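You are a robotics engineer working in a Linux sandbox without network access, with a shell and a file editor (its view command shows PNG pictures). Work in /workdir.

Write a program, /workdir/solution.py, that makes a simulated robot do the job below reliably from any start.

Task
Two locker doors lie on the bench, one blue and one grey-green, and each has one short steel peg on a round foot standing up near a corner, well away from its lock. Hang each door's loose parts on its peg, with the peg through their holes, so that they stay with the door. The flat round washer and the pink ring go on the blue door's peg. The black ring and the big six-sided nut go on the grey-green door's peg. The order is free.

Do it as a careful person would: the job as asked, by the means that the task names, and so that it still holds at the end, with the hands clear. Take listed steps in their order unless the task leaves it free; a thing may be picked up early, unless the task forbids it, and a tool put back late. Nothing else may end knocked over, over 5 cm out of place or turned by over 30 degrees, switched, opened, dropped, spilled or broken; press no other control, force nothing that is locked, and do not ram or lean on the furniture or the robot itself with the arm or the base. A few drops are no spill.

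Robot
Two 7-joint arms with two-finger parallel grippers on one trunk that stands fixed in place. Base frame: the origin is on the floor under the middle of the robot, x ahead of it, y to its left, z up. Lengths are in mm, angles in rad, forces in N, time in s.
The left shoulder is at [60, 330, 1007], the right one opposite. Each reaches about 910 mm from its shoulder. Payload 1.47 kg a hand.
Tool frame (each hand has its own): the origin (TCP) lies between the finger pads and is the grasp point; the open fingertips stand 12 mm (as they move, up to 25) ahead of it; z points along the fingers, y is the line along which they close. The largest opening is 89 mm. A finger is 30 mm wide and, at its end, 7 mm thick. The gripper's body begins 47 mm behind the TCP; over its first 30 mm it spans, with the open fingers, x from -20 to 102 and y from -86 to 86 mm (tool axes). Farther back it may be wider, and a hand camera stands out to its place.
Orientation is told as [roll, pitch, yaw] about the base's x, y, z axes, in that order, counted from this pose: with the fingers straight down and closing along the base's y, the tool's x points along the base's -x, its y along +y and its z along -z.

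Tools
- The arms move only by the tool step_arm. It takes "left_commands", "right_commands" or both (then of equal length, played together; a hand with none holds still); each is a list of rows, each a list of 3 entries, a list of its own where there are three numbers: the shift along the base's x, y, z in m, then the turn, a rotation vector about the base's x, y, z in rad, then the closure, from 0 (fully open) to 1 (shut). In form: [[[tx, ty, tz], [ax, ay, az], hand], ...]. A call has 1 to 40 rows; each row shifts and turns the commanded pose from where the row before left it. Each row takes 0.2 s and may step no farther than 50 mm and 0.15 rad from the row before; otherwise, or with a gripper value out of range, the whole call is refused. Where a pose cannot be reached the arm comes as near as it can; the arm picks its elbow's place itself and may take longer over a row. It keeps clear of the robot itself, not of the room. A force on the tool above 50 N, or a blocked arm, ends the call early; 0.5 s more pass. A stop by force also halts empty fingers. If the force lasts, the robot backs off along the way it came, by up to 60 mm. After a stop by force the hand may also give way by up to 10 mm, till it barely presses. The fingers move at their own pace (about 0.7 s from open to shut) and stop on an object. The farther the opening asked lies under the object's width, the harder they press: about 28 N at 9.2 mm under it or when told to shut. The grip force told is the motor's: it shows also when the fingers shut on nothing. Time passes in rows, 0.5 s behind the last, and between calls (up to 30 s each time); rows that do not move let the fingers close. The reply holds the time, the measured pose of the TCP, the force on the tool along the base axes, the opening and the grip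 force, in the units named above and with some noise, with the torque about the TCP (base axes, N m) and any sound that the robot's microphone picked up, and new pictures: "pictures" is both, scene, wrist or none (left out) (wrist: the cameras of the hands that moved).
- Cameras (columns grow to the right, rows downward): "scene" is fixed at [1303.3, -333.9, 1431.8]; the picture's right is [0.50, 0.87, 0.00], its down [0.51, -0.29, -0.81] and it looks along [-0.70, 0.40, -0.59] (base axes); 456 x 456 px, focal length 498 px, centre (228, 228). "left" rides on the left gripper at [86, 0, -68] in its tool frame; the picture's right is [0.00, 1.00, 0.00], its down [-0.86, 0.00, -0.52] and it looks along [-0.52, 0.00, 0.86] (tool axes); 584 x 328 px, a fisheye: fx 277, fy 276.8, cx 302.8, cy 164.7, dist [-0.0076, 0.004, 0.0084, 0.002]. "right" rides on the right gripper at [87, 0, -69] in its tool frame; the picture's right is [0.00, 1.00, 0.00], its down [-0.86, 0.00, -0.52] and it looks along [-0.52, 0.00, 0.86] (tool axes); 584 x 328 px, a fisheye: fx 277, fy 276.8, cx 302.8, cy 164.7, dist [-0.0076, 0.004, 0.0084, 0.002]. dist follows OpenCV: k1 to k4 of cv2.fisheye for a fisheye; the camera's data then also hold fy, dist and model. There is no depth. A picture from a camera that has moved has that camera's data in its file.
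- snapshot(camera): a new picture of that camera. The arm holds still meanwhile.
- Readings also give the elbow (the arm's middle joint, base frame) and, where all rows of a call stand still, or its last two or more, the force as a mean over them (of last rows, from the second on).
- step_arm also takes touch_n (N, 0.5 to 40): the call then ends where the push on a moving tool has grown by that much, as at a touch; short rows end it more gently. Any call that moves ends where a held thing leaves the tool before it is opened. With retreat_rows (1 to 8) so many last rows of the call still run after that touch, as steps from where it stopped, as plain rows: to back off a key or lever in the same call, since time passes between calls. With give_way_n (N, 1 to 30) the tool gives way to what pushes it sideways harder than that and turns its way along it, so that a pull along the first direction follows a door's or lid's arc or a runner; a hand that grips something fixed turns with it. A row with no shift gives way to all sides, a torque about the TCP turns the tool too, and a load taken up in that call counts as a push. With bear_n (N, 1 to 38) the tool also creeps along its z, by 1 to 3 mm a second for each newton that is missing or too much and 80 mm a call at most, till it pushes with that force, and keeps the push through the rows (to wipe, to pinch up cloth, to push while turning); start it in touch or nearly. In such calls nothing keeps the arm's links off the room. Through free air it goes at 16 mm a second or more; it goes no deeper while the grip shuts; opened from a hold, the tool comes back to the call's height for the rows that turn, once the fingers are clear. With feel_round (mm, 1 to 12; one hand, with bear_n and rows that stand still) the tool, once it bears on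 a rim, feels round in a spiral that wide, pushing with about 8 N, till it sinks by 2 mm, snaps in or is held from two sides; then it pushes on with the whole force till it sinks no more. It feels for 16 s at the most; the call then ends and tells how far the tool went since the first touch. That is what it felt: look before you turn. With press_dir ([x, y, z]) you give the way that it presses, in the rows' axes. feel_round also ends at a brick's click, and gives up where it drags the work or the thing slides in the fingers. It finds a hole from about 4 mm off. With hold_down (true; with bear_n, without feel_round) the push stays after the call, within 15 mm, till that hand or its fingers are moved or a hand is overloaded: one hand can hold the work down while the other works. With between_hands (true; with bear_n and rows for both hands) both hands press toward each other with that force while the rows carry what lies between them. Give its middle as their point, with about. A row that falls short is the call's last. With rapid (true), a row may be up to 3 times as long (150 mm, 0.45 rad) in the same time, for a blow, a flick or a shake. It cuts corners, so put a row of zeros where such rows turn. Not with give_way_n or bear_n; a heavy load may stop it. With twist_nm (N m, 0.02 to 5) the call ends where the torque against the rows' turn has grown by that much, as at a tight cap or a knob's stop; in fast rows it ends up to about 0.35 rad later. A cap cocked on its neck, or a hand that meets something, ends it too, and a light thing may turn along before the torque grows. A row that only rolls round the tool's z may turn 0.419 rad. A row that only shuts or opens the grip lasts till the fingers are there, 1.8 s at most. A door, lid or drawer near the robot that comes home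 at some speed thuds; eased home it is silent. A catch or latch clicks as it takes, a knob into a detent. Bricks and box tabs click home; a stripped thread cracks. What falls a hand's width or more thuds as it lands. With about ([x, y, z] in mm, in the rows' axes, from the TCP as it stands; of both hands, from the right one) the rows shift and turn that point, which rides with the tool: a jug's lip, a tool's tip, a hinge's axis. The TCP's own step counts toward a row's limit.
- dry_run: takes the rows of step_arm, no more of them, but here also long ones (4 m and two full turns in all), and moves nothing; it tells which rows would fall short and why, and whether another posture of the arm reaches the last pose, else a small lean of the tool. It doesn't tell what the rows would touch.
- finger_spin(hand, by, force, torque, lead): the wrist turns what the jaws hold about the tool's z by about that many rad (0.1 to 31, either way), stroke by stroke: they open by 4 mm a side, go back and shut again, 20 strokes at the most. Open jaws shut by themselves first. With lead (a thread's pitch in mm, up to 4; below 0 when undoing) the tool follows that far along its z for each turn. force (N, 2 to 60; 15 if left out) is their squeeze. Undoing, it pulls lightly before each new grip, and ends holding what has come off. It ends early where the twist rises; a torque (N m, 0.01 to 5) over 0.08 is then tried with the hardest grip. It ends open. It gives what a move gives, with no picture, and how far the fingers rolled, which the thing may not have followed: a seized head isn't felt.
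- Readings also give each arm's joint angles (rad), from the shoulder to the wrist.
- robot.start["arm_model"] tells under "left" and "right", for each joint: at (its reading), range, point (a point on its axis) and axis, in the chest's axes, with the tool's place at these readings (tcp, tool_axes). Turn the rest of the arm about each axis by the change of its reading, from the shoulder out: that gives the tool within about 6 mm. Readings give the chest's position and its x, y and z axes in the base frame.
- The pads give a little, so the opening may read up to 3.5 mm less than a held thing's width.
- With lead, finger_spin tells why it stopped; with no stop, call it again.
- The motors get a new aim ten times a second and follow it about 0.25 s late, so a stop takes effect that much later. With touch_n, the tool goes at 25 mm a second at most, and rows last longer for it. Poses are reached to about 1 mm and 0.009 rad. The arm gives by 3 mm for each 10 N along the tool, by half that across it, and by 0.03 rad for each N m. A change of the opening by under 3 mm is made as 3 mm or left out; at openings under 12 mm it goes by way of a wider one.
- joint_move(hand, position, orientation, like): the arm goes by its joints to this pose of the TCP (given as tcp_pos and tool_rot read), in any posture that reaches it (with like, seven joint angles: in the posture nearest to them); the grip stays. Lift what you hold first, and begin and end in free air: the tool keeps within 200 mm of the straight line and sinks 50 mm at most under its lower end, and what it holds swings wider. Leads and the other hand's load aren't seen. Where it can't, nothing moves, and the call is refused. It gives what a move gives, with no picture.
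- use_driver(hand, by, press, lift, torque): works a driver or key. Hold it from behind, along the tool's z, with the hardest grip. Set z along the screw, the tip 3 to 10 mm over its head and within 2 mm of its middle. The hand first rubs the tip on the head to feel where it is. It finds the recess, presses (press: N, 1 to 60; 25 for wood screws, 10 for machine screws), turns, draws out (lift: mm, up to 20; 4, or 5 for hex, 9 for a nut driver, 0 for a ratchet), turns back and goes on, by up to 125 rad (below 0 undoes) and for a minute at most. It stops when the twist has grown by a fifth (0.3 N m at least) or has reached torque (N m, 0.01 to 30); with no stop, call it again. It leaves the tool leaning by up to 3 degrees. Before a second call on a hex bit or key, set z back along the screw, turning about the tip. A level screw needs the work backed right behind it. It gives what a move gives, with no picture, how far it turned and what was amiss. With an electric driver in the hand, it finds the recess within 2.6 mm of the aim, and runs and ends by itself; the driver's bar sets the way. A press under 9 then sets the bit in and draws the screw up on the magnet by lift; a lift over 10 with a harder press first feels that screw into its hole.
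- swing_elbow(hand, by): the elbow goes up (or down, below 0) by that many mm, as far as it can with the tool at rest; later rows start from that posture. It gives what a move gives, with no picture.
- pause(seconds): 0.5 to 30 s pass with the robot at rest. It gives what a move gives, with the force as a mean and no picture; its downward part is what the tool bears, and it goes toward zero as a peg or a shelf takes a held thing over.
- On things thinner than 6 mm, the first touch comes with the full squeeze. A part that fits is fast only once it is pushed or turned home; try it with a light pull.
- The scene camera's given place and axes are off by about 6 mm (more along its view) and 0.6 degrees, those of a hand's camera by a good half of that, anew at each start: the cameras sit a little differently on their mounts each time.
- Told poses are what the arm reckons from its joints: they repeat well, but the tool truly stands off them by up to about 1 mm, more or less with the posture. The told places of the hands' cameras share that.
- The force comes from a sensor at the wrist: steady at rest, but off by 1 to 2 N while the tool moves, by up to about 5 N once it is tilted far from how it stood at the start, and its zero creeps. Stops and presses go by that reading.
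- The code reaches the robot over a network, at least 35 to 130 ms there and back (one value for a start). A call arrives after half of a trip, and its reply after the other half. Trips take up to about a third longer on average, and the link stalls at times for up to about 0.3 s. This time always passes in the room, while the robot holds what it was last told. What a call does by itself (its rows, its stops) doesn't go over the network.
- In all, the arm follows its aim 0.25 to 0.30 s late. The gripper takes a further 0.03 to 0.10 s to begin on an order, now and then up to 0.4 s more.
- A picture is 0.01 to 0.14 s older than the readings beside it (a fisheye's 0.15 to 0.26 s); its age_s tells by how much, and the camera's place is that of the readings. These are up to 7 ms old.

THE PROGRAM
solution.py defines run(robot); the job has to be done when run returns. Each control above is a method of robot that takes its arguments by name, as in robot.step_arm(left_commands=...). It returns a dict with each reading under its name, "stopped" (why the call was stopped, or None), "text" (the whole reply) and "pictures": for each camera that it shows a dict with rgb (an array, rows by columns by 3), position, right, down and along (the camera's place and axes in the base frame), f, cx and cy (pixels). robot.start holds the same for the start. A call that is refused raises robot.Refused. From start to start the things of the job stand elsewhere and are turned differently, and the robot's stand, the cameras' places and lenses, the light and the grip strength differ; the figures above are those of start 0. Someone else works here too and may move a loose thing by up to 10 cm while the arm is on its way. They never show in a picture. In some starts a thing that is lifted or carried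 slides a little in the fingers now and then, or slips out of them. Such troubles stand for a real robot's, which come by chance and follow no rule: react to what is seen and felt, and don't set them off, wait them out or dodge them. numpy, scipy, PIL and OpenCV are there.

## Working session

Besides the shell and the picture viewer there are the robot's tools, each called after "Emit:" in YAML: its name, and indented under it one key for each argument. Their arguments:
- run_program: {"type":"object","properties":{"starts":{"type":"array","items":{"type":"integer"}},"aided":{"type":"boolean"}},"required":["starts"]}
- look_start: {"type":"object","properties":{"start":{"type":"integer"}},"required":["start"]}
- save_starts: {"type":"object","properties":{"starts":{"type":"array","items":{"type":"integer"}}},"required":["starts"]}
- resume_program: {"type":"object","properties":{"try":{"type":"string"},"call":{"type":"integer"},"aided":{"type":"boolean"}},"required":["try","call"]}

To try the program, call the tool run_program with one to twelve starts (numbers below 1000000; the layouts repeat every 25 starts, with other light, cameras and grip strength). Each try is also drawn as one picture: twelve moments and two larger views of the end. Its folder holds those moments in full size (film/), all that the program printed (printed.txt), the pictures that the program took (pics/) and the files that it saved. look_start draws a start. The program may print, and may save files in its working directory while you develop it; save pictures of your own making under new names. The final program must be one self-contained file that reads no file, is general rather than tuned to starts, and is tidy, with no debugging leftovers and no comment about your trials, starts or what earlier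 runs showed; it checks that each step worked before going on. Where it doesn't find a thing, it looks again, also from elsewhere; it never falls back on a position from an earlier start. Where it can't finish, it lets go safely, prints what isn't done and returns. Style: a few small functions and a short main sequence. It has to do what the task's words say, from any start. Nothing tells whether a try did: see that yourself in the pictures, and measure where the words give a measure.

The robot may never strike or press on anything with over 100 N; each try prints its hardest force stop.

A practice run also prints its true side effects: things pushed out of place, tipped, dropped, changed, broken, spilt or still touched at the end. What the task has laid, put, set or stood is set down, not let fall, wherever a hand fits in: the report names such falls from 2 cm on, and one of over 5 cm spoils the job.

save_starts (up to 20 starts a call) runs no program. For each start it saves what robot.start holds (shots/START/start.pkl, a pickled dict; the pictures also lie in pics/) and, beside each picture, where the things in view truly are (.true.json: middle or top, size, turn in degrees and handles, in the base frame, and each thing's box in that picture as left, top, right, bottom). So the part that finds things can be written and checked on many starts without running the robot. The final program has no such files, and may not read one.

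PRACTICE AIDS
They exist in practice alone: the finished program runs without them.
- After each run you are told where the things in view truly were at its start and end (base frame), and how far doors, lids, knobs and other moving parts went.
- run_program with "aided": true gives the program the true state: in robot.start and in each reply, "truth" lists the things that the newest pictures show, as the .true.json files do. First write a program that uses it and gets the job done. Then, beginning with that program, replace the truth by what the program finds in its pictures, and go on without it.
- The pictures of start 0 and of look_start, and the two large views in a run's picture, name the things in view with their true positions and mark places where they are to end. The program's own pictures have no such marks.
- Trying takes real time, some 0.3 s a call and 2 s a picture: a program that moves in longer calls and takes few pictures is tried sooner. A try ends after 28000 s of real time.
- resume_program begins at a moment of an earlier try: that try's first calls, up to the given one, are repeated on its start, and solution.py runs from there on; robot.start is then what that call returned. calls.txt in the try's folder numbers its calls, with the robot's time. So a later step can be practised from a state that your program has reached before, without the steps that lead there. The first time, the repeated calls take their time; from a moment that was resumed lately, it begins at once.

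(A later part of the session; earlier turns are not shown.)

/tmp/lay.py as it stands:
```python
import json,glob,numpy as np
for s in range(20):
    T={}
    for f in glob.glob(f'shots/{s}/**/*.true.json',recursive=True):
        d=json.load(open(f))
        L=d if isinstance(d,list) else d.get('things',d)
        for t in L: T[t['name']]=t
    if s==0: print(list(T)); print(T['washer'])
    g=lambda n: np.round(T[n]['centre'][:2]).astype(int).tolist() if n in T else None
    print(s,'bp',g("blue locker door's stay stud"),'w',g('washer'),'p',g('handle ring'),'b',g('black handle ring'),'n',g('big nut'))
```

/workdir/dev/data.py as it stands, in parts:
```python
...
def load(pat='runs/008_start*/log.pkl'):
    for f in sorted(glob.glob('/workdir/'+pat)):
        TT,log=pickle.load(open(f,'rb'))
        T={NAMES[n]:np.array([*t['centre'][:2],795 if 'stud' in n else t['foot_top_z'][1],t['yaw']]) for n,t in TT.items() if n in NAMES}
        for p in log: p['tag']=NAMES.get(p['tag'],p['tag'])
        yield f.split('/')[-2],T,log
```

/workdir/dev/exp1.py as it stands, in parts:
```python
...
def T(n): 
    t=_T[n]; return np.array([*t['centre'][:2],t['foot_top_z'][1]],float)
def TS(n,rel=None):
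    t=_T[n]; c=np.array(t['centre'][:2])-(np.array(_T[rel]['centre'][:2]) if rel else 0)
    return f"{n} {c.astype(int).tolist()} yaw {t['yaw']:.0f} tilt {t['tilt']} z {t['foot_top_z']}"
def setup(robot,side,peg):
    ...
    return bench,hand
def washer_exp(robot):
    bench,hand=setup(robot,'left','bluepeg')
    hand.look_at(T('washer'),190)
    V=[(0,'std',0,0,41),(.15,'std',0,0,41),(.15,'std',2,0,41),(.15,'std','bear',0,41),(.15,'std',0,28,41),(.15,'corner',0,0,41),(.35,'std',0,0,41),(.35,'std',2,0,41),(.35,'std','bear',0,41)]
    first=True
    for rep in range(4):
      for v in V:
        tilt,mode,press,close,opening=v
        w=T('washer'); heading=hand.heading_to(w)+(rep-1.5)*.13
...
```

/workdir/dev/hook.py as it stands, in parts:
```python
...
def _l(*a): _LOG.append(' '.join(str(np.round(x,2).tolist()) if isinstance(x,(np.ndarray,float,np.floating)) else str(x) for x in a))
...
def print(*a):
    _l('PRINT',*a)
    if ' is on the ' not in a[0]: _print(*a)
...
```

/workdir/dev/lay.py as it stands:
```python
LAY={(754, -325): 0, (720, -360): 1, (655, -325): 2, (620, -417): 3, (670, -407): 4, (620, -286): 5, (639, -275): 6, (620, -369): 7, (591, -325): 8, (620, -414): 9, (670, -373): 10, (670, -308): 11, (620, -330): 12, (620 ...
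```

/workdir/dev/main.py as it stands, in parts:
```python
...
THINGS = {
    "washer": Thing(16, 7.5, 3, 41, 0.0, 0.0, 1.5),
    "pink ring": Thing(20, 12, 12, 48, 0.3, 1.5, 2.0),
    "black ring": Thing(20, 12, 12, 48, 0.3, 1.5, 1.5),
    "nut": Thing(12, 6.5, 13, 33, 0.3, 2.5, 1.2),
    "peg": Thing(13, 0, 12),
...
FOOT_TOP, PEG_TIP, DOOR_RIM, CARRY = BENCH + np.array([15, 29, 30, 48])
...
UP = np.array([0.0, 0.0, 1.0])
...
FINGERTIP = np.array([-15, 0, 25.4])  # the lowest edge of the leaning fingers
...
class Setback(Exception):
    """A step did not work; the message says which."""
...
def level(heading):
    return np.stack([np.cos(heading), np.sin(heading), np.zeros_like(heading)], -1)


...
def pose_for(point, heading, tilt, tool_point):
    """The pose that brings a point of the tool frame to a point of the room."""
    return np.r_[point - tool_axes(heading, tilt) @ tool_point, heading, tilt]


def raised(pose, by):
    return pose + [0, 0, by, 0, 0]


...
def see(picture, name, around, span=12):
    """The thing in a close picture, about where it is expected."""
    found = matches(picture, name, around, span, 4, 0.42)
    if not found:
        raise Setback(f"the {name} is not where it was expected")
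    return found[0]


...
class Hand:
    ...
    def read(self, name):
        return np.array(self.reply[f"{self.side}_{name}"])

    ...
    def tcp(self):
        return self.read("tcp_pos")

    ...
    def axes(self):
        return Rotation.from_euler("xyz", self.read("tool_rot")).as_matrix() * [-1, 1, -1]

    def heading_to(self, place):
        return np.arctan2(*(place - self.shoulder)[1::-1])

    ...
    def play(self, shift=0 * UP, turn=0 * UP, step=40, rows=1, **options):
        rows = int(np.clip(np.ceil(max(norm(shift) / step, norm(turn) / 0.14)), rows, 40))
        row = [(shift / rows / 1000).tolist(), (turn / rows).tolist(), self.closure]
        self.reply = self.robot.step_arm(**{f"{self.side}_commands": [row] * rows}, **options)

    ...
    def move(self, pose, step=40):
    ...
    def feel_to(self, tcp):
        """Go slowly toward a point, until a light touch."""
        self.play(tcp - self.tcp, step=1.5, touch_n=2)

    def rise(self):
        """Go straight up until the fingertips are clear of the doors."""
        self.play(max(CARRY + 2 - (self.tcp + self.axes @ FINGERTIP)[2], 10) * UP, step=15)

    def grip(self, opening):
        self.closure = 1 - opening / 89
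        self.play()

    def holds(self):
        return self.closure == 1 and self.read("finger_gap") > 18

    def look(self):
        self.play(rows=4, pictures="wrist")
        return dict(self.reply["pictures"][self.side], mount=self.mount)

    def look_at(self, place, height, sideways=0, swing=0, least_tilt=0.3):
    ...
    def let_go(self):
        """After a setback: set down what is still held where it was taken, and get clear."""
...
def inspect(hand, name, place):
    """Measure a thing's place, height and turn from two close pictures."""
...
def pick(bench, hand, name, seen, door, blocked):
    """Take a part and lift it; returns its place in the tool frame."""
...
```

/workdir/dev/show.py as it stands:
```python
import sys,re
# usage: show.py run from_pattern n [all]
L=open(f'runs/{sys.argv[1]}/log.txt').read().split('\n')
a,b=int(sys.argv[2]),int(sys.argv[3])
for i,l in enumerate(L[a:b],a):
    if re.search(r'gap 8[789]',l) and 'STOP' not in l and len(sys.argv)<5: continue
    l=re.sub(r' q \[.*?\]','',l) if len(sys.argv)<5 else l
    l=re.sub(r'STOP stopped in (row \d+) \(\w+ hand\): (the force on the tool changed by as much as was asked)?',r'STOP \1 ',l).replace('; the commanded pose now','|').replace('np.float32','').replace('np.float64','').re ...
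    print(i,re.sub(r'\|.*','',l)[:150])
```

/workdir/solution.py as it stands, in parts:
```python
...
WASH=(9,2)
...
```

Emit:
run_program:
  starts: [9,2,5,6]
  aided: true

```text
start 9: the program ran to its end; ended at 434 s after 319 calls; force stops 1, the hardest at 50 N; side effects: none; picture: runs/011_start9/film.png
truly, at the start (base frame, mm): washer middle [544.0, 185.0, 781.0], turned -83.0 degrees; blue locker door's stay stud middle [620.0, 56.0, 796.0], turned -90.0 degrees; handle ring middle [556.0, -241.0, 786.0], turned 89.0 degrees; black handle ring middle [758.0, -296.0, 786.0], turned 75.0 degrees; teal locker door's stay stud middle [620.0, -414.0, 796.0], turned -90.0 degrees; big nut middle [703.0, -306.0, 786.0], turned 80.0 degrees; near latch rod of the blue locker door middle [622.0, -102.0, 793.0], slid to 0.0 (shut 0.0, open 16.0)
truly, at the end (base frame, mm): washer middle [552.0, 251.0, 781.0], turned -66.0 degrees; blue locker door's stay stud middle [620.0, 56.0, 796.0], turned -90.0 degrees; handle ring middle [556.0, -241.0, 786.0], turned 89.0 degrees; black handle ring middle [758.0, -296.0, 786.0], turned 75.0 degrees; teal locker door's stay stud middle [620.0, -414.0, 796.0], turned -90.0 degrees; big nut middle [703.0, -306.0, 786.0], turned 80.0 degrees; left bench drawer middle [640.0, 253.0, 650.0], slid to 0.0 (shut 0.0, open 328.0); blue lock cover middle [910.0, 236.0, 798.0], turned -88.0 degrees; blue locker door middle [760.0, -29.0, 795.0], turned -90.0 degrees; near latch rod of the blue locker door middle [622.0, -102.0, 793.0], slid to 0.0 (shut 0.0, open 16.0); latch spindle of the blue locker door middle [760.0, -74.0, 809.0], turned to 0.0 degrees (shut 0.0, open 60.0)
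truly, parts that move: near latch rod of the blue locker door slides from 0 (shut) to 16 (open) mm: 0 at the start, 0 to 0 on the way, 0 at the end; latch spindle of the blue locker door turns from 0 (shut) to 60 (open) degrees: 0 at the start, 0 to 0 on the way, 0 at the end; left bench drawer slides from 0 (shut) to 328 (open) mm: 0 at the start, 0 to 0 on the way, 0 at the end; middle bench drawer slides from 0 (shut) to 328 (open) mm: 0 at the start, 0 to 0 on the way, 0 at the end; far latch rod of the blue locker door slides from 0 (shut) to 16 (open) mm: -0 at the start, -0 to -0 on the way, -0 at the end
 18.1 z [786.0, 789.0] t0 mv [0. 2.]
(0.15, 'corner', 0, 0, 41) OK  dz0 -1.3 f0 0.6 dz 0.8 f1 2.1 gap 30.2 30.2 G 28.3 z [786.0, 789.0] t0 mv [0. 1.]
(0.35, 'std', 0, 0, 41) OK  dz0 -1.4 f0 0.9 dz 0.6 f1 3.2 gap 30.2 30.2 G 28.0 z [786.0, 789.0] t0 mv [0. 1.]
(0.35, 'std', 2, 0, 41) OK  dz0 -1.5 f0 5.1 dz 0.9 f1 7.7 gap 30.2 30.2 G 28.0 z [784.0, 787.0] t0 mv [0. 2.]
(0.35, 'std', 'bear', 0, 41) OK  dz0 -1.4 f0 7.2 dz 0.8 f1 6.0 gap 30.2 30.2 G 27.9 z [784.0, 787.0] t0 mv [0. 2.]
(0, 'std', 0, 0, 41) BAD dz0 -1.2 f0 0.3 dz 1.1 f1 2.8 gap 31.7 0.0 G 14.7 z [780.0, 783.0] t0 mv [ 2. 10.]
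(0.15, 'std', 0, 0, 41) OK  dz0 -1.4 f0 0.4 dz 0.8 f1 2.3 gap 31.0 31.0 G 28.1 z [786.0, 789.0] t0 mv [1. 2.]
(0.15, 'std', 2, 0, 41) OK  dz0 -1.4 f0 4.2 dz 0.8 f1 6.0 gap 30.2 30.2 G 27.5 z [784.0, 787.0] t0 mv [0. 1.]
(0.15, 'std', 'bear', 0, 41) OK  dz0 -1.4 f0 7.0 dz 0.7 f1 5.9 gap 30.2 30.2 G 27.6 z [784.0, 787.0] t0 mv [0. 2.]
(0.15, 'std', 0, 28, 41) OK  dz0 -1.5 f0 0.5 dz 1.1 f1 2.8 gap 30.2 30.2 G 18.5 z [785.0, 788.0] t0 mv [-1.  1.]
(0.15, 'corner', 0, 0, 41) OK  dz0 -1.4 f0 0.2 dz 0.9 f1 2.7 gap 30.2 30.2 G 28.2 z [786.0, 789.0] t0 mv [0. 1.]
(0.35, 'std', 0, 0, 41) OK  dz0 -1.4 f0 0.4 dz 0.8 f1 2.2 gap 30.2 30.2 G 27.4 z [786.0, 789.0] t0 mv [0. 2.]
(0.35, 'std', 2, 0, 41) OK  dz0 -1.6 f0 5.8 dz 1.0 f1 6.5 gap 30.2 30.2 G 27.5 z [784.0, 787.0] t0 mv [0. 2.]
(0.35, 'std', 'bear', 0, 41) OK  dz0 -1.6 f0 7.6 dz 1.0 f1 7.4 gap 30.2 30.2 G 27.6 z [784.0, 787.0] t0 mv [0. 1.]
(0, 'std', 0, 0, 41) OK  dz0 -1.2 f0 0.9 dz 0.6 f1 2.6 gap 31.7 31.7 G 28.3 z [786.0, 789.0] t0 mv [-1.  1.]
(0.15, 'std', 0, 0, 41) OK  dz0 -1.3 f0 0.7 dz 0.8 f1 2.9 gap 31.0 31.0 G 28.4 z [786.0, 789.0] t0 mv [-1.  1.]
(0.15, 'std', 2, 0, 41) OK  dz0 -1.3 f0 4.8 dz 0.7 f1 7.0 gap 30.2 30.2 G 28.2 z [784.0, 787.0] t0 mv [-1.  2.]
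(0.15, 'std', 'bear', 0, 41) OK  dz0 -1.4 f0 6.8 dz 0.6 f1 4.7 gap 30.2 30.2 G 26.6 z [785.0, 787.0] t0 mv [0. 0.]
(0.15, 'std', 0, 28, 41) OK  dz0 -1.7 f0 0.5 dz 1.2 f1 3.1 gap 30.2 30.2 G 16.6 z [785.0, 788.0] t0 mv [0. 1.]
(0.15, 'corner', 0, 0, 41) OK  dz0 -1.5 f0 0.4 dz 0.8 f1 2.6 gap 30.2 30.2 G 27.7 z [786.0, 789.0] t0 mv [0. 2.]
(0.35, 'std', 0, 0, 41) OK  dz0 -1.3 f0 0.4 dz 1.0 f1 2.2 gap 30.2 30.2 G 28.1 z [786.0, 789.0] t0 mv [0. 2.]
(0.35, 'std', 2, 0, 41) OK  dz0 -1.4 f0 5.6 dz 0.8 f1 7.0 gap 30.2 30.2 G 27.8 z [784.0, 787.0] t0 mv [-1.  2.]
(0.35, 'std', 'bear', 0, 41) OK  dz0 -1.5 f0 5.1 dz 1.0 f1 7.2 gap 30.2 30.2 G 27.9 z [784.0, 787.0] t0 mv [-2.  1.]

start 2: the program ran to its end; ended at 436 s after 322 calls; force stops 0; side effects: none; picture: runs/011_start2/film.png
truly, at the start (base frame, mm): washer middle [532.0, 281.0, 781.0], turned 55.0 degrees; blue locker door's stay stud middle [655.0, 145.0, 796.0], turned -90.0 degrees; handle ring middle [655.0, -182.0, 786.0], turned 6.0 degrees; black handle ring middle [897.0, -198.0, 786.0], turned 122.0 degrees; teal locker door's stay stud middle [655.0, -325.0, 796.0], turned -90.0 degrees; big nut middle [686.0, -129.0, 786.0], turned -2.0 degrees; near latch rod of the blue locker door middle [657.0, -13.0, 793.0], slid to 0.0 (shut 0.0, open 16.0); latch spindle of the blue locker door middle [795.0, 15.0, 809.0], turned to 0.0 degrees (shut 0.0, open 60.0); blue locker door middle [795.0, 60.0, 795.0], turned -90.0 degrees; slotted screw middle [695.0, -455.0, 822.0], turned 90.0 degrees; left bench drawer middle [641.0, 303.0, 650.0], slid to 0.0 (shut 0.0, open 328.0); near latch rod of the teal locker door middle [657.0, -483.0, 793.0], slid to 0.0 (shut 0.0, open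 16.0); middle bench drawer middle [640.0, -190.0, 650.0], slid to 0.0 (shut 0.0, open 328.0)
truly, at the end (base frame, mm): washer middle [515.0, 249.0, 781.0], turned 69.0 degrees; blue locker door's stay stud middle [655.0, 145.0, 796.0], turned -90.0 degrees; handle ring middle [655.0, -182.0, 786.0], turned 6.0 degrees; black handle ring middle [897.0, -198.0, 786.0], turned 122.0 degrees; teal locker door's stay stud middle [655.0, -325.0, 796.0], turned -90.0 degrees; big nut middle [686.0, -129.0, 786.0], turned -2.0 degrees; left bench drawer middle [641.0, 303.0, 650.0], slid to 0.0 (shut 0.0, open 328.0); near latch rod of the blue locker door middle [657.0, -13.0, 793.0], slid to 0.0 (shut 0.0, open 16.0); blue locker door middle [795.0, 60.0, 795.0], turned -90.0 degrees; latch spindle of the blue locker door middle [795.0, 15.0, 809.0], turned to 0.0 degrees (shut 0.0, open 60.0); blue lock cover middle [945.0, 325.0, 798.0], turned -88.0 degrees; near latch rod of the teal locker door middle [657.0, -483.0, 793.0], slid to 0.0 (shut 0.0, open 16.0); middle bench drawer middle [640.0, -190.0, 650.0], slid to 0.0 (shut 0.0, open 328.0)
truly, parts that move: near latch rod of the blue locker door slides from 0 (shut) to 16 (open) mm: 0 at the start, 0 to 0 on the way, 0 at the end; latch spindle of the blue locker door turns from 0 (shut) to 60 (open) degrees: 0 at the start, 0 to 0 on the way, 0 at the end; left bench drawer slides from 0 (shut) to 328 (open) mm: 0 at the start, 0 to 0 on the way, 0 at the end; near latch rod of the teal locker door slides from 0 (shut) to 16 (open) mm: 0 at the start, 0 to 0 on the way, 0 at the end; middle bench drawer slides from 0 (shut) to 328 (open) mm: 0 at the start, 0 to 0 on the way, 0 at the end; far latch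 rod of the blue locker door slides from 0 (shut) to 16 (open) mm: -0 at the start, -0 to -0 on the way, -0 at the end; vice jaw slides from 0 (shut) to 80 (open) mm: 0 at the start, 0 to 0 on the way, 0 at the end
.]
(0.15, 'corner', 0, 0, 41) OK  dz0 -1.2 f0 0.0 dz 0.9 f1 1.7 gap 30.4 30.4 G 23.7 z [786.0, 789.0] t0 mv [-2.  0.]
(0.35, 'std', 0, 0, 41) OK  dz0 -1.3 f0 0.5 dz 0.8 f1 2.3 gap 30.4 30.4 G 23.9 z [786.0, 789.0] t0 mv [ 0. -1.]
(0.35, 'std', 2, 0, 41) OK  dz0 -1.3 f0 5.9 dz 0.9 f1 8.6 gap 30.4 30.4 G 23.4 z [784.0, 787.0] t0 mv [-1.  0.]
(0.35, 'std', 'bear', 0, 41) OK  dz0 -1.1 f0 4.7 dz 0.8 f1 5.0 gap 30.4 30.4 G 23.6 z [785.0, 788.0] t0 mv [-1. -1.]
(0, 'std', 0, 0, 41) OK  dz0 -1.2 f0 0.0 dz 0.9 f1 2.7 gap 30.4 30.4 G 23.7 z [786.0, 789.0] t0 mv [ 0. -1.]
(0.15, 'std', 0, 0, 41) OK  dz0 -1.4 f0 0.0 dz 1.0 f1 2.2 gap 30.4 30.4 G 24.0 z [786.0, 789.0] t0 mv [ 0. -1.]
(0.15, 'std', 2, 0, 41) OK  dz0 -1.3 f0 4.6 dz 0.9 f1 6.3 gap 30.4 30.4 G 24.2 z [784.0, 787.0] t0 mv [-1. -1.]
(0.15, 'std', 'bear', 0, 41) OK  dz0 -1.2 f0 7.2 dz 0.6 f1 5.9 gap 30.4 30.4 G 23.4 z [784.0, 787.0] t0 mv [-1. -1.]
(0.15, 'std', 0, 28, 41) OK  dz0 -1.1 f0 0.0 dz 0.7 f1 2.7 gap 30.4 30.4 G 18.4 z [786.0, 789.0] t0 mv [-1. -1.]
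(0.15, 'corner', 0, 0, 41) OK  dz0 -1.2 f0 -0.1 dz 0.9 f1 2.5 gap 30.4 30.4 G 24.0 z [786.0, 789.0] t0 mv [-1.  0.]
(0.35, 'std', 0, 0, 41) OK  dz0 -1.1 f0 -0.2 dz 0.7 f1 2.1 gap 30.4 30.4 G 24.3 z [786.0, 789.0] t0 mv [-1.  0.]
(0.35, 'std', 2, 0, 41) OK  dz0 -1.4 f0 5.8 dz 1.1 f1 7.6 gap 30.4 30.4 G 24.1 z [784.0, 787.0] t0 mv [-1.  0.]
(0.35, 'std', 'bear', 0, 41) OK  dz0 -1.5 f0 4.0 dz 1.1 f1 8.1 gap 30.4 30.4 G 24.1 z [784.0, 787.0] t0 mv [-1. -1.]
(0, 'std', 0, 0, 41) OK  dz0 -1.1 f0 0.4 dz 0.8 f1 2.4 gap 30.8 30.8 G 23.7 z [786.0, 789.0] t0 mv [-1. -1.]
(0.15, 'std', 0, 0, 41) OK  dz0 -1.1 f0 0.1 dz 0.9 f1 2.0 gap 30.4 30.4 G 24.0 z [786.0, 789.0] t0 mv [0. 0.]
(0.15, 'std', 2, 0, 41) OK  dz0 -1.3 f0 3.6 dz 1.0 f1 6.1 gap 30.4 30.4 G 22.4 z [784.0, 787.0] t0 mv [-1. -1.]
(0.15, 'std', 'bear', 0, 41) OK  dz0 -1.1 f0 7.3 dz 0.7 f1 3.5 gap 30.4 30.4 G 24.2 z [785.0, 788.0] t0 mv [-1. -1.]
(0.15, 'std', 0, 28, 41) OK  dz0 -1.3 f0 -0.2 dz 1.0 f1 2.6 gap 30.4 30.4 G 18.4 z [786.0, 789.0] t0 mv [ 0. -1.]
(0.15, 'corner', 0, 0, 41) OK  dz0 -1.4 f0 -0.1 dz 1.0 f1 2.3 gap 30.4 30.4 G 23.8 z [786.0, 789.0] t0 mv [ 0. -1.]
(0.35, 'std', 0, 0, 41) OK  dz0 -1.1 f0 -0.3 dz 0.8 f1 2.5 gap 30.4 30.4 G 23.8 z [786.0, 789.0] t0 mv [ 0. -1.]
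(0.35, 'std', 2, 0, 41) OK  dz0 -1.2 f0 3.7 dz 0.6 f1 8.3 gap 30.4 30.4 G 23.8 z [784.0, 787.0] t0 mv [ 0. -1.]
(0.35, 'std', 'bear', 0, 41) OK  dz0 -1.0 f0 6.4 dz 0.5 f1 9.4 gap 30.4 30.4 G 23.4 z [785.0, 787.0] t0 mv [-1. -1.]

start 5: the program ran to its end; ended at 342 s after 149 calls; force stops 0; side effects: black ring is still touched; picture: runs/011_start5/film.png
truly, at the start (base frame, mm): washer middle [710.0, 529.0, 781.0], turned 172.0 degrees; blue locker door's stay stud middle [620.0, 184.0, 796.0], turned -90.0 degrees; handle ring middle [548.0, -88.0, 786.0], turned 84.0 degrees; black handle ring middle [766.0, -102.0, 786.0], turned 127.0 degrees; teal locker door's stay stud middle [620.0, -286.0, 796.0], turned -90.0 degrees; big nut middle [596.0, -142.0, 786.0], turned -3.0 degrees; near latch rod of the blue locker door middle [622.0, 26.0, 793.0], slid to 0.0 (shut 0.0, open 16.0); near latch rod of the teal locker door middle [622.0, -444.0, 793.0], slid to 0.0 (shut 0.0, open 16.0)
truly, at the end (base frame, mm): washer middle [710.0, 529.0, 781.0], turned 172.0 degrees; blue locker door's stay stud middle [620.0, 184.0, 796.0], turned -90.0 degrees; handle ring middle [548.0, -88.0, 786.0], turned 84.0 degrees; black handle ring middle [624.0, -287.0, 823.0], turned -175.0 degrees; teal locker door's stay stud middle [620.0, -286.0, 796.0], turned -90.0 degrees; big nut middle [620.0, -284.0, 801.0], turned 9.0 degrees; slotted screw middle [660.0, -416.0, 822.0], turned 90.0 degrees; near latch rod of the teal locker door middle [622.0, -444.0, 793.0], slid to 0.0 (shut 0.0, open 16.0); teal locker door middle [760.0, -371.0, 795.0], turned -90.0 degrees; lock cover middle [760.0, -416.0, 804.0], turned -90.0 degrees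; middle bench drawer middle [640.0, -190.0, 650.0], slid to 0.0 (shut 0.0, open 328.0); near latch rod of the blue locker door middle [622.0, 26.0, 793.0], slid to 0.0 (shut 0.0, open 16.0); latch spindle of the blue locker door middle [760.0, 54.0, 809.0], turned to 0.0 degrees (shut 0.0, open 60.0); hardwood block middle [840.0, -596.0, 805.0], turned -177.0 degrees; blue locker door middle [760.0, 99.0, 795.0], turned -90.0 degrees; far latch rod of the blue locker door middle [898.0, 26.0, 793.0], slid to -0.0 (shut 0.0, open 16.0)
truly, parts that move: near latch rod of the blue locker door slides from 0 (shut) to 16 (open) mm: 0 at the start, 0 to 0 on the way, 0 at the end; near latch rod of the teal locker door slides from 0 (shut) to 16 (open) mm: 0 at the start, 0 to 0 on the way, 0 at the end; right bench drawer slides from 0 (shut) to 328 (open) mm: 0 at the start, 0 to 0 on the way, 0 at the end; middle bench drawer slides from 0 (shut) to 328 (open) mm: 0 at the start, 0 to 0 on the way, 0 at the end; latch spindle of the blue locker door turns from 0 (shut) to 60 (open) degrees: 0 at the start, 0 to 0 on the way, 0 at the end; far latch rod of the blue locker door slides from 0 (shut) to 16 (open) mm: -0 at the start, -0 to -0 on the way, -0 at the end; far latch rod of the teal locker door slides from 0 (shut) to 16 (open) mm: 0 at the start, 0 to 0 on the way, 0 at the end; left bench drawer slides from 0 (shut) to 328 (open) mm: 0 at the start, 0 to 0 on the way, 0 at the end
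0146223  795.479998  ] mount [-1.540759198612893, 1.8408877134259116, -0.7295808739553946, -0.0012114517624617956, -0.0002776261396607989, 0.0020088236069980845]
ring gap 38.4 [ 7.66100000e+02 -1.01200000e+02  8.07700000e+02  3.12319722e-01
  3.00000000e-01] [-3.10398118  0.84729316 13.19745388] black ring [766, -101] yaw 128 tilt 0 z [831.0, 843.0]
corners
the black ring is not where it was expected
ring gap 40.0 [ 6.87700000e+02 -1.57500000e+02  8.07700000e+02 -2.32460006e-01
  3.00000000e-01] [-6.52725268  0.04615309 16.81338572] black ring [687, -158] yaw 126 tilt 0 z [831.0, 843.0]
corners
ring gap 39.6 [ 6.88100000e+02 -1.57500000e+02  8.07900000e+02  8.68649446e-01
  3.00000000e-01] [-6.6636121  -0.18790584 16.77224796] black ring [687, -157] yaw 125 tilt 0 z [831.0, 843.0]
corners
ring gap 35.6 [ 6.8880000e+02 -1.5700000e+02  8.0830000e+02 -8.3230463e-01
  3.0000000e-01] [-6.43554929 -0.40386475 17.26859583] black ring [688, -155] yaw 134 tilt 0 z [830.0, 842.0]
HOVER t 263.7 held [-8.430335560917083, 0.687765266241918, 16.642759096541894] heading 0.0781641286032315 tilt 0.30000000000000004 nut [621.4836001474458, -285.9957108884635, 807.5087620915464] nut [1, 0] yaw 5 tilt 0 z [795.0, 808.0] black ring [2, 0] yaw -174 tilt 0 z [816.0, 828.0]
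touch [ 0.35896036  0.25613181 10.2847365 ] [-0.2 -0.5  0.4] nut [1, 0] yaw 5 tilt 0 z [795.0, 808.0] black ring [3, 0] yaw -174 tilt 0 z [808.0, 820.0]
None ["right joints allow a turn about the tool's z of: [3.84, -3.84]", 'the right tool went since the first touch: [0.2, -0.2, 0.0]']
after [-0.1  0.3  7.4] 35.6 nut [0, -3] yaw 9 tilt 1 z [795.0, 808.0] black ring [4, 0] yaw -174 tilt 1 z [808.0, 820.0]
touch [-0.22685907  0.81385997 10.29011352] [-0.3 -0.3  0.4] nut [-1, -3] yaw 9 tilt 0 z [795.0, 808.0] black ring [2, 1] yaw -174 tilt 1 z [808.0, 820.0]
None ["right joints allow a turn about the tool's z of: [3.84, -3.84]", 'the right tool went since the first touch: [1.5, -0.1, 0.0]']
after [0.2 1.3 7.5] 35.6 nut [1, -3] yaw 10 tilt 1 z [795.0, 808.0] black ring [5, 1] yaw -175 tilt 1 z [808.0, 820.0]
touch [ 0.73765659  0.54421856 10.19623045] [-0.4 -0.3  0.2] nut [1, -3] yaw 10 tilt 0 z [795.0, 808.0] black ring [3, 0] yaw -174 tilt 1 z [808.0, 821.0]
None ["right joints allow a turn about the tool's z of: [3.84, -3.84]", 'the right tool went since the first touch: [-0.2, 3.7, -0.1]']
after [-1.9 -1.   9.3] 35.6 nut [0, 2] yaw 9 tilt 0 z [795.0, 808.0] black ring [4, 4] yaw -175 tilt 0 z [808.0, 820.0]

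start 6: the program ran to its end; ended at 107 s after 53 calls; force stops 0; side effects: black ring is still touched; picture: runs/011_start6/film.png
truly, at the start (base frame, mm): washer middle [739.0, 430.0, 781.0], turned -18.0 degrees; blue locker door's stay stud middle [639.0, 195.0, 796.0], turned -90.0 degrees; handle ring middle [555.0, -82.0, 786.0], turned -101.0 degrees; black handle ring middle [806.0, -138.0, 786.0], turned 20.0 degrees; teal locker door's stay stud middle [639.0, -275.0, 796.0], turned -90.0 degrees; big nut middle [614.0, -175.0, 786.0], turned -62.0 degrees; near latch rod of the blue locker door middle [641.0, 37.0, 793.0], slid to 0.0 (shut 0.0, open 16.0); latch spindle of the blue locker door middle [779.0, 65.0, 809.0], turned to 0.0 degrees (shut 0.0, open 60.0); blue locker door middle [779.0, 110.0, 795.0], turned -90.0 degrees
truly, at the end (base frame, mm): washer middle [739.0, 430.0, 781.0], turned -18.0 degrees; blue locker door's stay stud middle [639.0, 195.0, 796.0], turned -90.0 degrees; handle ring middle [555.0, -82.0, 786.0], turned -101.0 degrees; black handle ring middle [643.0, -275.0, 836.0], turned 5.0 degrees; teal locker door's stay stud middle [639.0, -275.0, 796.0], turned -90.0 degrees; big nut middle [639.0, -275.0, 801.0], turned -55.0 degrees; slotted screw middle [679.0, -405.0, 822.0], turned 90.0 degrees; near latch rod of the teal locker door middle [641.0, -433.0, 793.0], slid to 0.0 (shut 0.0, open 16.0); teal locker door middle [779.0, -360.0, 795.0], turned -90.0 degrees; lock cover middle [779.0, -405.0, 804.0], turned -90.0 degrees; middle bench drawer middle [690.0, -140.0, 650.0], slid to 0.0 (shut 0.0, open 328.0); slotted screw middle [879.0, -405.0, 817.0], turned -90.0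 degrees; near latch rod of the blue locker door middle [641.0, 37.0, 793.0], slid to 0.0 (shut 0.0, open 16.0); latch spindle of the blue locker door middle [779.0, 65.0, 809.0], turned to 0.0 degrees (shut 0.0, open 60.0); hardwood block middle [859.0, -585.0, 805.0], turned -177.0 degrees; blue locker door middle [779.0, 110.0, 795.0], turned -90.0 degrees
truly, parts that move: near latch rod of the blue locker door slides from 0 (shut) to 16 (open) mm: 0 at the start, 0 to 0 on the way, 0 at the end; latch spindle of the blue locker door turns from 0 (shut) to 60 (open) degrees: 0 at the start, 0 to 0 on the way, 0 at the end; near latch rod of the teal locker door slides from 0 (shut) to 16 (open) mm: 0 at the start, 0 to 0 on the way, 0 at the end; middle bench drawer slides from 0 (shut) to 328 (open) mm: 0 at the start, 0 to 0 on the way, 0 at the end; right bench drawer slides from 0 (shut) to 328 (open) mm: 0 at the start, 0 to 0 on the way, 0 at the end; far latch rod of the blue locker door slides from 0 (shut) to 16 (open) mm: -0 at the start, -0 to -0 on the way, -0 at the end; far latch rod of the teal locker door slides from 0 (shut) to 16 (open) mm: 0 at the start, 0 to 0 on the way, 0 at the end
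layout 6
nut Match(score=np.float32(0.8375006), place=array([ 639.92083654, -276.51231812,  808.        ]), yaw=np.float64(0.6108652381980153)) nut [0, 0] yaw -55 tilt 0 z [795.0, 808.0] peg [ 639.42083654 -276.01231812  795.68326725] mount [-3.0997722252600575, -2.7635220820322877, -2.4295724767941085, 0.0007437607915533849, -0.0007782928744718199, 0.003052811852153417]
ring gap 35.7 [ 8.05700000e+02 -1.39000000e+02  8.09700000e+02  2.49962144e-01
  3.00000000e-01] [-5.94745463  1.02113082 17.73187888] black ring [808, -139] yaw 13 tilt 1 z [829.0, 841.0]
Traceback (most recent call last):
  File "solution.py", line 618, in run
    try: _run(robot)
         ~~~~^^^^^^^
  File "solution.py", line 710, in _run
    (washer_exp if lay in WASH else nest_exp)(robot)
    ~~~~~~~~~~~~~~~~~~~~~~~~~~~~~~~~~~~~~~~~~^^^^^^^
  File "solution.py", line 695, in nest_exp
    p=see_held(hand,name,hand.look(),held); held=(p-hand.tcp)@hand.axes; hand.play(hover-p,step=5)
  File "solution.py", line 492, in see_held
    return see(picture, name, hand.tcp + hand.axes @ held).place
           ~~~^^^^^^^^^^^^^^^^^^^^^^^^^^^^^^^^^^^^^^^^^^^^
  File "solution.py", line 592, in see
    try: m=_see(picture,name,around,*a,**k)
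           ~~~~^^^^^^^^^^^^^^^^^^^^^^^^^^^^
  File "solution.py", line 159, in see
    raise Setback(f"the {name} is not where it was expected")
<run_path>.Setback: the black ring is not where it was expected
```

```bash
cd /workdir; for s in 9 2; do echo == $s; grep -v ' OK ' runs/011_start$s/printed.txt | cut -c1-150;  grep -c ' OK ' runs/011_start$s/printed.txt; done; grep -n -B6 -A3 'STOP.*\(50\|above\|over\)' runs/011_start9/log.txt | grep -v 'as much as was' | cut -c1-260 | head -30; python3 dev/show.py 011_start6 75 110
```

```text
== 9
layout 9
(0.15, 'std', 0, 0, 41) BAD dz0 -1.3 f0 0.9 dz 2.8 f1 1.7 gap 0.0 0.0 G 15.4 z [780.0, 783.0] t0 mv [6. 4.]
(0.15, 'std', 2, 0, 41) BAD dz0 -1.3 f0 4.3 dz 2.6 f1 9.8 gap 0.0 0.0 G 20.7 z [780.0, 783.0] t0 mv [ 5. 10.]
(0, 'std', 0, 0, 41) BAD dz0 -1.2 f0 0.3 dz 1.1 f1 2.8 gap 31.7 0.0 G 14.7 z [780.0, 783.0] t0 mv [ 2. 10.]
33
== 2
layout 2
36
41-    46.3 l tcp [545.1, 185.9, 805.2] rot [-0.0, 0.0, 2.65] gap 41.0 F [0.3, 0.2, 0.0] q [1.2, 0.6, -0.9, 2.1, 0.6, 0.8, -0.6]  
42-    47.1 l tcp [544.9, 185.8, 814.3] rot [-0.0, 0.0, 2.65] gap 41.0 F [0.1, -0.1, -0.1] q [1.2, 0.5, -1.0, 2.1, 0.6, 0.8, -0.6]  
43-    48.1 l tcp [549.5, 183.2, 819.8] rot [0.01, 0.15, 2.66] gap 41.0 F [0.1, -0.3, 0.0] q [1.2, 0.5, -0.9, 2.2, 0.7, 0.7, -0.7]  
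44-    49.5 l tcp [549.6, 183.5, 819.6] rot [0.01, 0.15, 2.66] gap 41.0 F [-0.1, -0.1, 0.0] q [1.2, 0.5, -0.9, 2.2, 0.7, 0.7, -0.7]  PIC8
45-    see 8 washer 0.9 [545.0, 188.0, 783.0] d [1.0, 2.0, 0.0] ERR [1.0, 2.0, 0.0] tilt 0
47:    53.6 l tcp [551.0, 182.7, 808.9] rot [0.0, 0.14, 2.66] gap 0.0 F [-0.1, 0.4, 1.7] q [1.2, 0.5, -0.9, 2.2, 0.7, 0.6, -0.7] STOP stopped in row 1 (left hand): the force on the tool passed its limit at 50 N (the readings are from after the  
48-    54.6 l tcp [550.9, 183.5, 813.2] rot [0.0, 0.14, 2.66] gap 0.0 F [-0.1, -0.1, -0.3] q [1.2, 0.5, -0.9, 2.2, 0.7, 0.6, -0.7] STOP stopped in row 2 (left hand): the held thing left the tool; the commanded pose is now the measured one 
49-    55.8 l tcp [550.9, 183.3, 813.1] rot [0.0, 0.14, 2.66] gap 40.3 F [0.0, 0.0, 0.2] q [1.2, 0.5, -0.9, 2.2, 0.7, 0.6, -0.7]  
50-    56.6 l tcp [551.0, 183.0, 822.9] rot [0.0, 0.15, 2.66] gap 40.3 F [0.0, -0.1, -0.1] q [1.2, 0.4, -0.9, 2.2, 0.7, 0.7, -0.7]  
75     see 12 nut 0.66 [639.92 -276.51 808.0] d [0.0 0.0 0.0] ERR [0.9 -1.5 0.0] tilt 0
76     see 13 nut 0.84 [639.92 -276.51 808.0] d [0.0 0.0 0.0] ERR [0.9 -1.5 0.0] tilt 0
77 INSPECT -> Match(score=(0.8375006) place=array([ 639.92083654 -276.51231812  808.        ]) yaw=(0.6108652381980153))
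78 INSPECT black ring [806.0 -138.0 792.0]
83     see 14 black ring 0.82 [806.75 -139.25 792.0] d [0.75 -1.25 0.0] ERR [0.8 -1.2 0.0] tilt 0
84     see 15 black ring 0.75 [806.5 -139.75 792.0] d [0.5 -1.75 0.0] ERR [0.5 -1.8 0.0] tilt 0
85     see 14 black ring 0.81 [807.09 -139.42 792.89] d [0.25 0.0 0.0] ERR [1.1 -1.4 0.9] tilt 0
86     see 15 black ring 0.75 [806.84 -139.17 792.89] d [0.0 0.25 0.0] ERR [0.8 -1.2 0.9] tilt 0
87 INSPECT -> Match(score=(0.8116714) place=array([ 806.80719315 -139.33893051  792.23440485]) yaw=(0.0))
88 PICK black ring grey-green
89 PLAN_GRASP black ring [639.42 -276.01 795.68] []
90 PLAN_GRASP -> [805.98 -139.55 808.93 0.25 0.3]
92     85.8 r tcp [805.8 -139.9 864.2] rot [-0.0 0.3 -2.9] gap 48.4 F [0.2 0.2 -0.3]  
93     94.4 r tcp [806.1 -139.5 807.7] rot [0.0 0.3 -2.9] gap 48.4 F [0.1 -0.1 0.4] STOP row 40 
94     95.9 r tcp [806.2 -139.4 807.7] rot [-0.0 0.3 -2.9] gap 48.4 F [0.5 0.0 -0.2]  PIC16
95     see 16 black ring 0.72 [805.56 -140.09 791.0] d [-1.25 -0.75 0.0] ERR [-0.4 -2.1 -1.0] tilt 0
96     96.8 r tcp [806.2 -139.6 808.8] rot [-0.0 0.3 -2.9] gap 48.4 F [0.5 0.2 -0.4]  
97     98.3 r tcp [805.7 -139.0 809.7] rot [0.0 0.3 -2.9] gap 35.7 F [0.5 0.0 -0.3]  
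98     99.8 r tcp [805.4 -139.7 858.2] rot [-0.0 0.3 -2.9] gap 35.7 F [0.2 -0.3 -0.6]  
99 PICK -> [-5.95 1.02 17.73]
100    102.4 r tcp [805.6 -139.9 858.2] rot [0.0 0.3 -2.9] gap 35.7 F [0.3 -0.3 -0.2]  
101    105.3 r tcp [640.7 -275.0 858.5] rot [0.0 0.3 -3.05] gap 35.7 F [-0.2 0.0 -0.6]  
102    106.7 r tcp [641.2 -274.9 858.6] rot [0.0 0.3 -3.05] gap 35.7 F [-0.2 0.3 -0.5]  PIC17
103     see 17 black ring FAILED around [640.76 -276.0 839.91] [643.0 -275.0 836.0]
```

```bash
cd /workdir && python3 - <<'E'
import pickle
for r in ('011_start6','011_start5'):
    P=pickle.load(open(f'runs/{r}/log.pkl','rb')); print(len(P))
E
python3 dev/crop.py 011_start6:-6,-5,-4,-3,-2,-1 011_start5:-11,-10,-9,-8,-7,-2
```

```text
18
44
```

View /tmp/a.png

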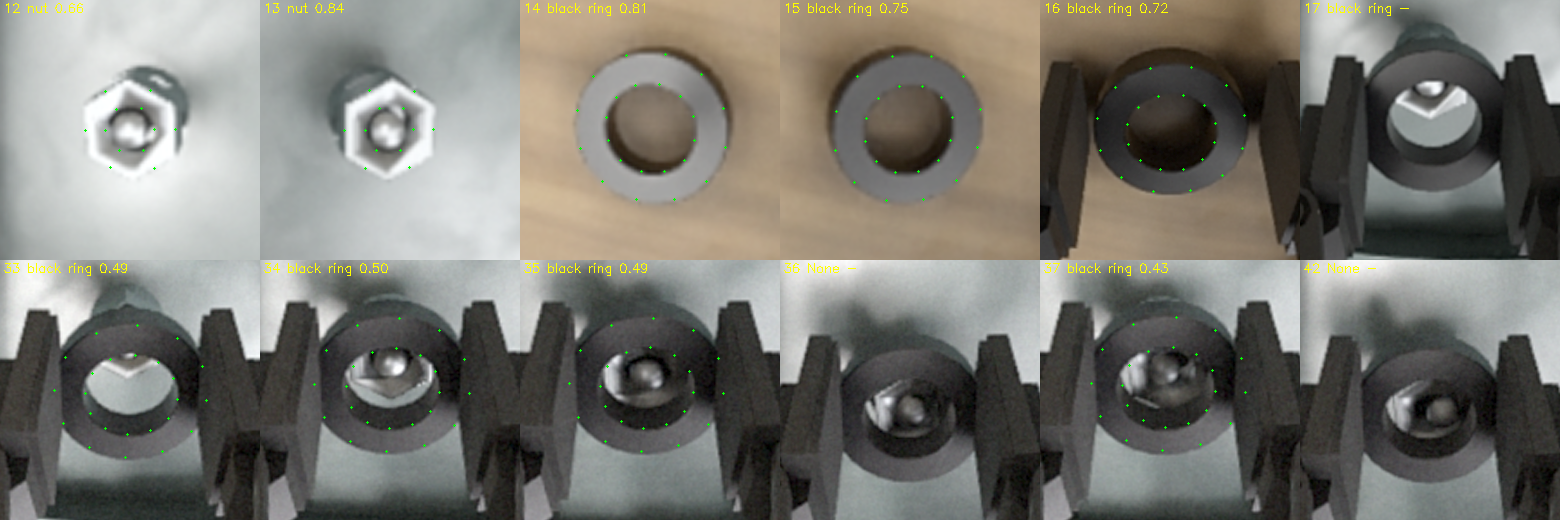

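```bash
cd /workdir && python3 - <<'E'
s=open('dev/exp1.py').read()
head=s[:s.index('def washer_exp')]
open('dev/exphead.py','w').write(head)
open('dev/exp2.py','w').write('''
def grab(bench,hand,name,door,flats=False):
    for attempt in range(6):
        try:
            seen=inspect(hand,name,T(name))
            if flats:
                global plan_grasp
                old=plan_grasp
                def pg(hand,name,seen,peg,points,blocked):
                    p=old(hand,name,seen,peg,points,blocked); y=np.radians(_T[name]['yaw']); h=p[3]+(y-p[3]+np.pi/6)%(np.pi/3)-np.pi/6
                    part=THINGS[name]; tilt=p[4]+.05; depth,slope=(part.height-part.lift)/2,np.tan(tilt)
                    ahead=(min(depth/slope,30*np.cos(tilt))-depth*slope)/2
                    return pose_for(seen.place-part.height*UP-ahead*level(h),h,tilt,FINGERTIP)
                plan_grasp=pg
            try: held=pick(bench,hand,name,seen,door,[])
            finally:
                if flats: plan_grasp=old
            hand.play(rows=10)
            if not hand.holds(): raise Setback('slip')
            return held
        except Setback as e: _print(e); hand.let_go(); hand.look_at(T(name),250)
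def r1(x): return np.round(x,1).tolist()
def probe(hand,d,dist):
    p0=hand.tcp; f0=hand.read('ft_force'); hand.play(d*dist,step=.7,touch_n=3); out=[]
    for k in range(2):
        hand.play(rows=4); out.append(((hand.tcp-p0)@d,-(hand.read('ft_force')-f0)@d))
        if k==0: hand.play(d*1.2,rows=2)
    hand.play(p0-hand.tcp,step=3); return p0@d,out
def measure_exp(robot):
    bench,hand=setup(robot,'right','tealpeg'); door='grey-green'; peg=bench.pegs[door]; heading=hand.heading_to(peg)
    for z,op in ((798,30),(785.5,45)):
        pose=pose_for(np.r_[peg[:2],z]-8*level(heading),heading,.2,FINGERTIP)
        hand.move(raised(pose,55)); hand.grip(op); hand.move(pose,step=10); hand.grip(0); _print('peg grip',z,hand.read('finger_gap'),hand.read('grasp_force')); hand.grip(op); hand.rise()
    for name in ('black ring','nut'):
        held=grab(bench,hand,name,door,name!='nut'); tilt=hand.took_at[4]; _print(name,'gap',hand.read('finger_gap'))
        h=THINGS[name].height
        hand.move(pose_for(np.r_[peg[:2],CARRY+h],heading,tilt,held),step=20); hand.look()
        t=np.r_[peg[:2],PEG_TIP+4+h]; hand.move(pose_for(t,heading,tilt,held),step=10)
        for i in range(2):
            hand.play(np.r_[(T('tealpeg')-T(name))[:2],0],rows=2)
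        hand.play(-14*UP,step=1.5,touch_n=3); _print(hand.reply['stopped'],TS(name,'tealpeg'))
        for a in (np.pi/2,0,np.pi/2):
            d=level(heading+a); R=[probe(hand,s*d,13 if name!='nut' else 7) for s in (1,-1)]
            _print(name,'dir',round(a,2),[r1(o) for _,o in R],'sum',[r1(R[0][0]+R[1][0]+R[0][1][k][0]+R[1][1][k][0]) for k in (0,1)])
            hand.play(d*(R[0][1][0][0]-R[1][1][0][0])/2,rows=2)
        _print(TS(name,'tealpeg')); hand.let_go()
def washer_exp(robot):
    bench,hand=setup(robot,'left','bluepeg')
    hand.look_at(T('washer'),190)
    V=[(.15,'std',0,0,41),(.15,'std',0,28,41),(.15,'std',0,28,37),(.35,'std',0,0,41),(.35,'std',0,28,41),(.35,'std',0,28,37)]
    first=True; rng=np.random.default_rng(1)
    for rep in range(8):
      for v in V:
        tilt,mode,press,close,opening=v
        w=T('washer'); h0=hand.heading_to(w); y=np.radians(_T['washer']['yaw']); off=(0,.1,.2,.3,.39,-.1,-.2,-.3)[rep]
        heading=h0+(y+off-h0+np.pi/8)%(np.pi/4)-np.pi/8
        depth,slope=1.5,np.tan(tilt)+1e-6
        ahead=(min(depth/slope,30*np.cos(tilt))-depth*slope)/2 if mode=='std' else 1.5
        pose=pose_for(w-3*UP-ahead*level(heading),heading,tilt,FINGERTIP)
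        try:
            if first: hand.move(raised(pose,55)); first=False
            hand.closure=1-41/89
            hand.move(raised(pose,9)); hand.grip(opening)
            w=see(hand.look(),'washer',w).place
        except Setback as e:
            _print(v,'SKIP',e); continue
        pose=pose_for(w-3*UP-ahead*level(heading),heading,tilt,FINGERTIP)
        hand.play((pose[:3]-hand.tcp)*[1,1,0])
        hand.feel_to(pose[:3]-5*UP)
        z0=hand.tcp[2]; f0=hand.read('ft_force')[2]; c0=T('washer'); y0=_T['washer']['yaw']; side=(w-hand.tcp)@hand.axes[:,1]
        hand.closure=1-close/89; hand.play(); st=hand.reply['stopped']
        g=hand.read('finger_gap'); z1=hand.tcp[2]; f1=hand.read('ft_force')[2]
        hand.play((z0+6-hand.tcp[2])*UP,rows=2); g2=hand.read('finger_gap'); up=_T['washer']['foot_top_z']; tl=_T['washer']['tilt']
        _l('RES',v,off,'OK ' if up[0]>782 else 'BAD',f"side {side:.1f} dz0 {z0-pose[2]:.1f} dz {z1-z0:.1f} gap {g} {g2} G {hand.read('grasp_force')} t{tl} mv {(T('washer')-c0)[:2]} dyaw {_T['washer']['yaw']-y0}",'STOP' if st else '')
        if up[0]>782: hand.play((z0+.5-hand.tcp[2])*UP,rows=2)
        hand.grip(41); hand.play(9*UP)
def _run(robot):
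    lay=LAY.get(tuple(round(x) for x in [t for t in robot.start['truth'] if t['name'].startswith('teal') and 'stud' in t['name']][0]['centre'][:2]))
    (washer_exp if lay in WASH else measure_exp)(robot)
''')
E
(cat dev/main.py dev/hook.py dev/lay.py; echo "WASH=(9,4,15)"; cat dev/exphead.py dev/exp2.py) > solution.py && python3 -c "import ast;ast.parse(open('solution.py').read())"
```

```text
(no output)
```

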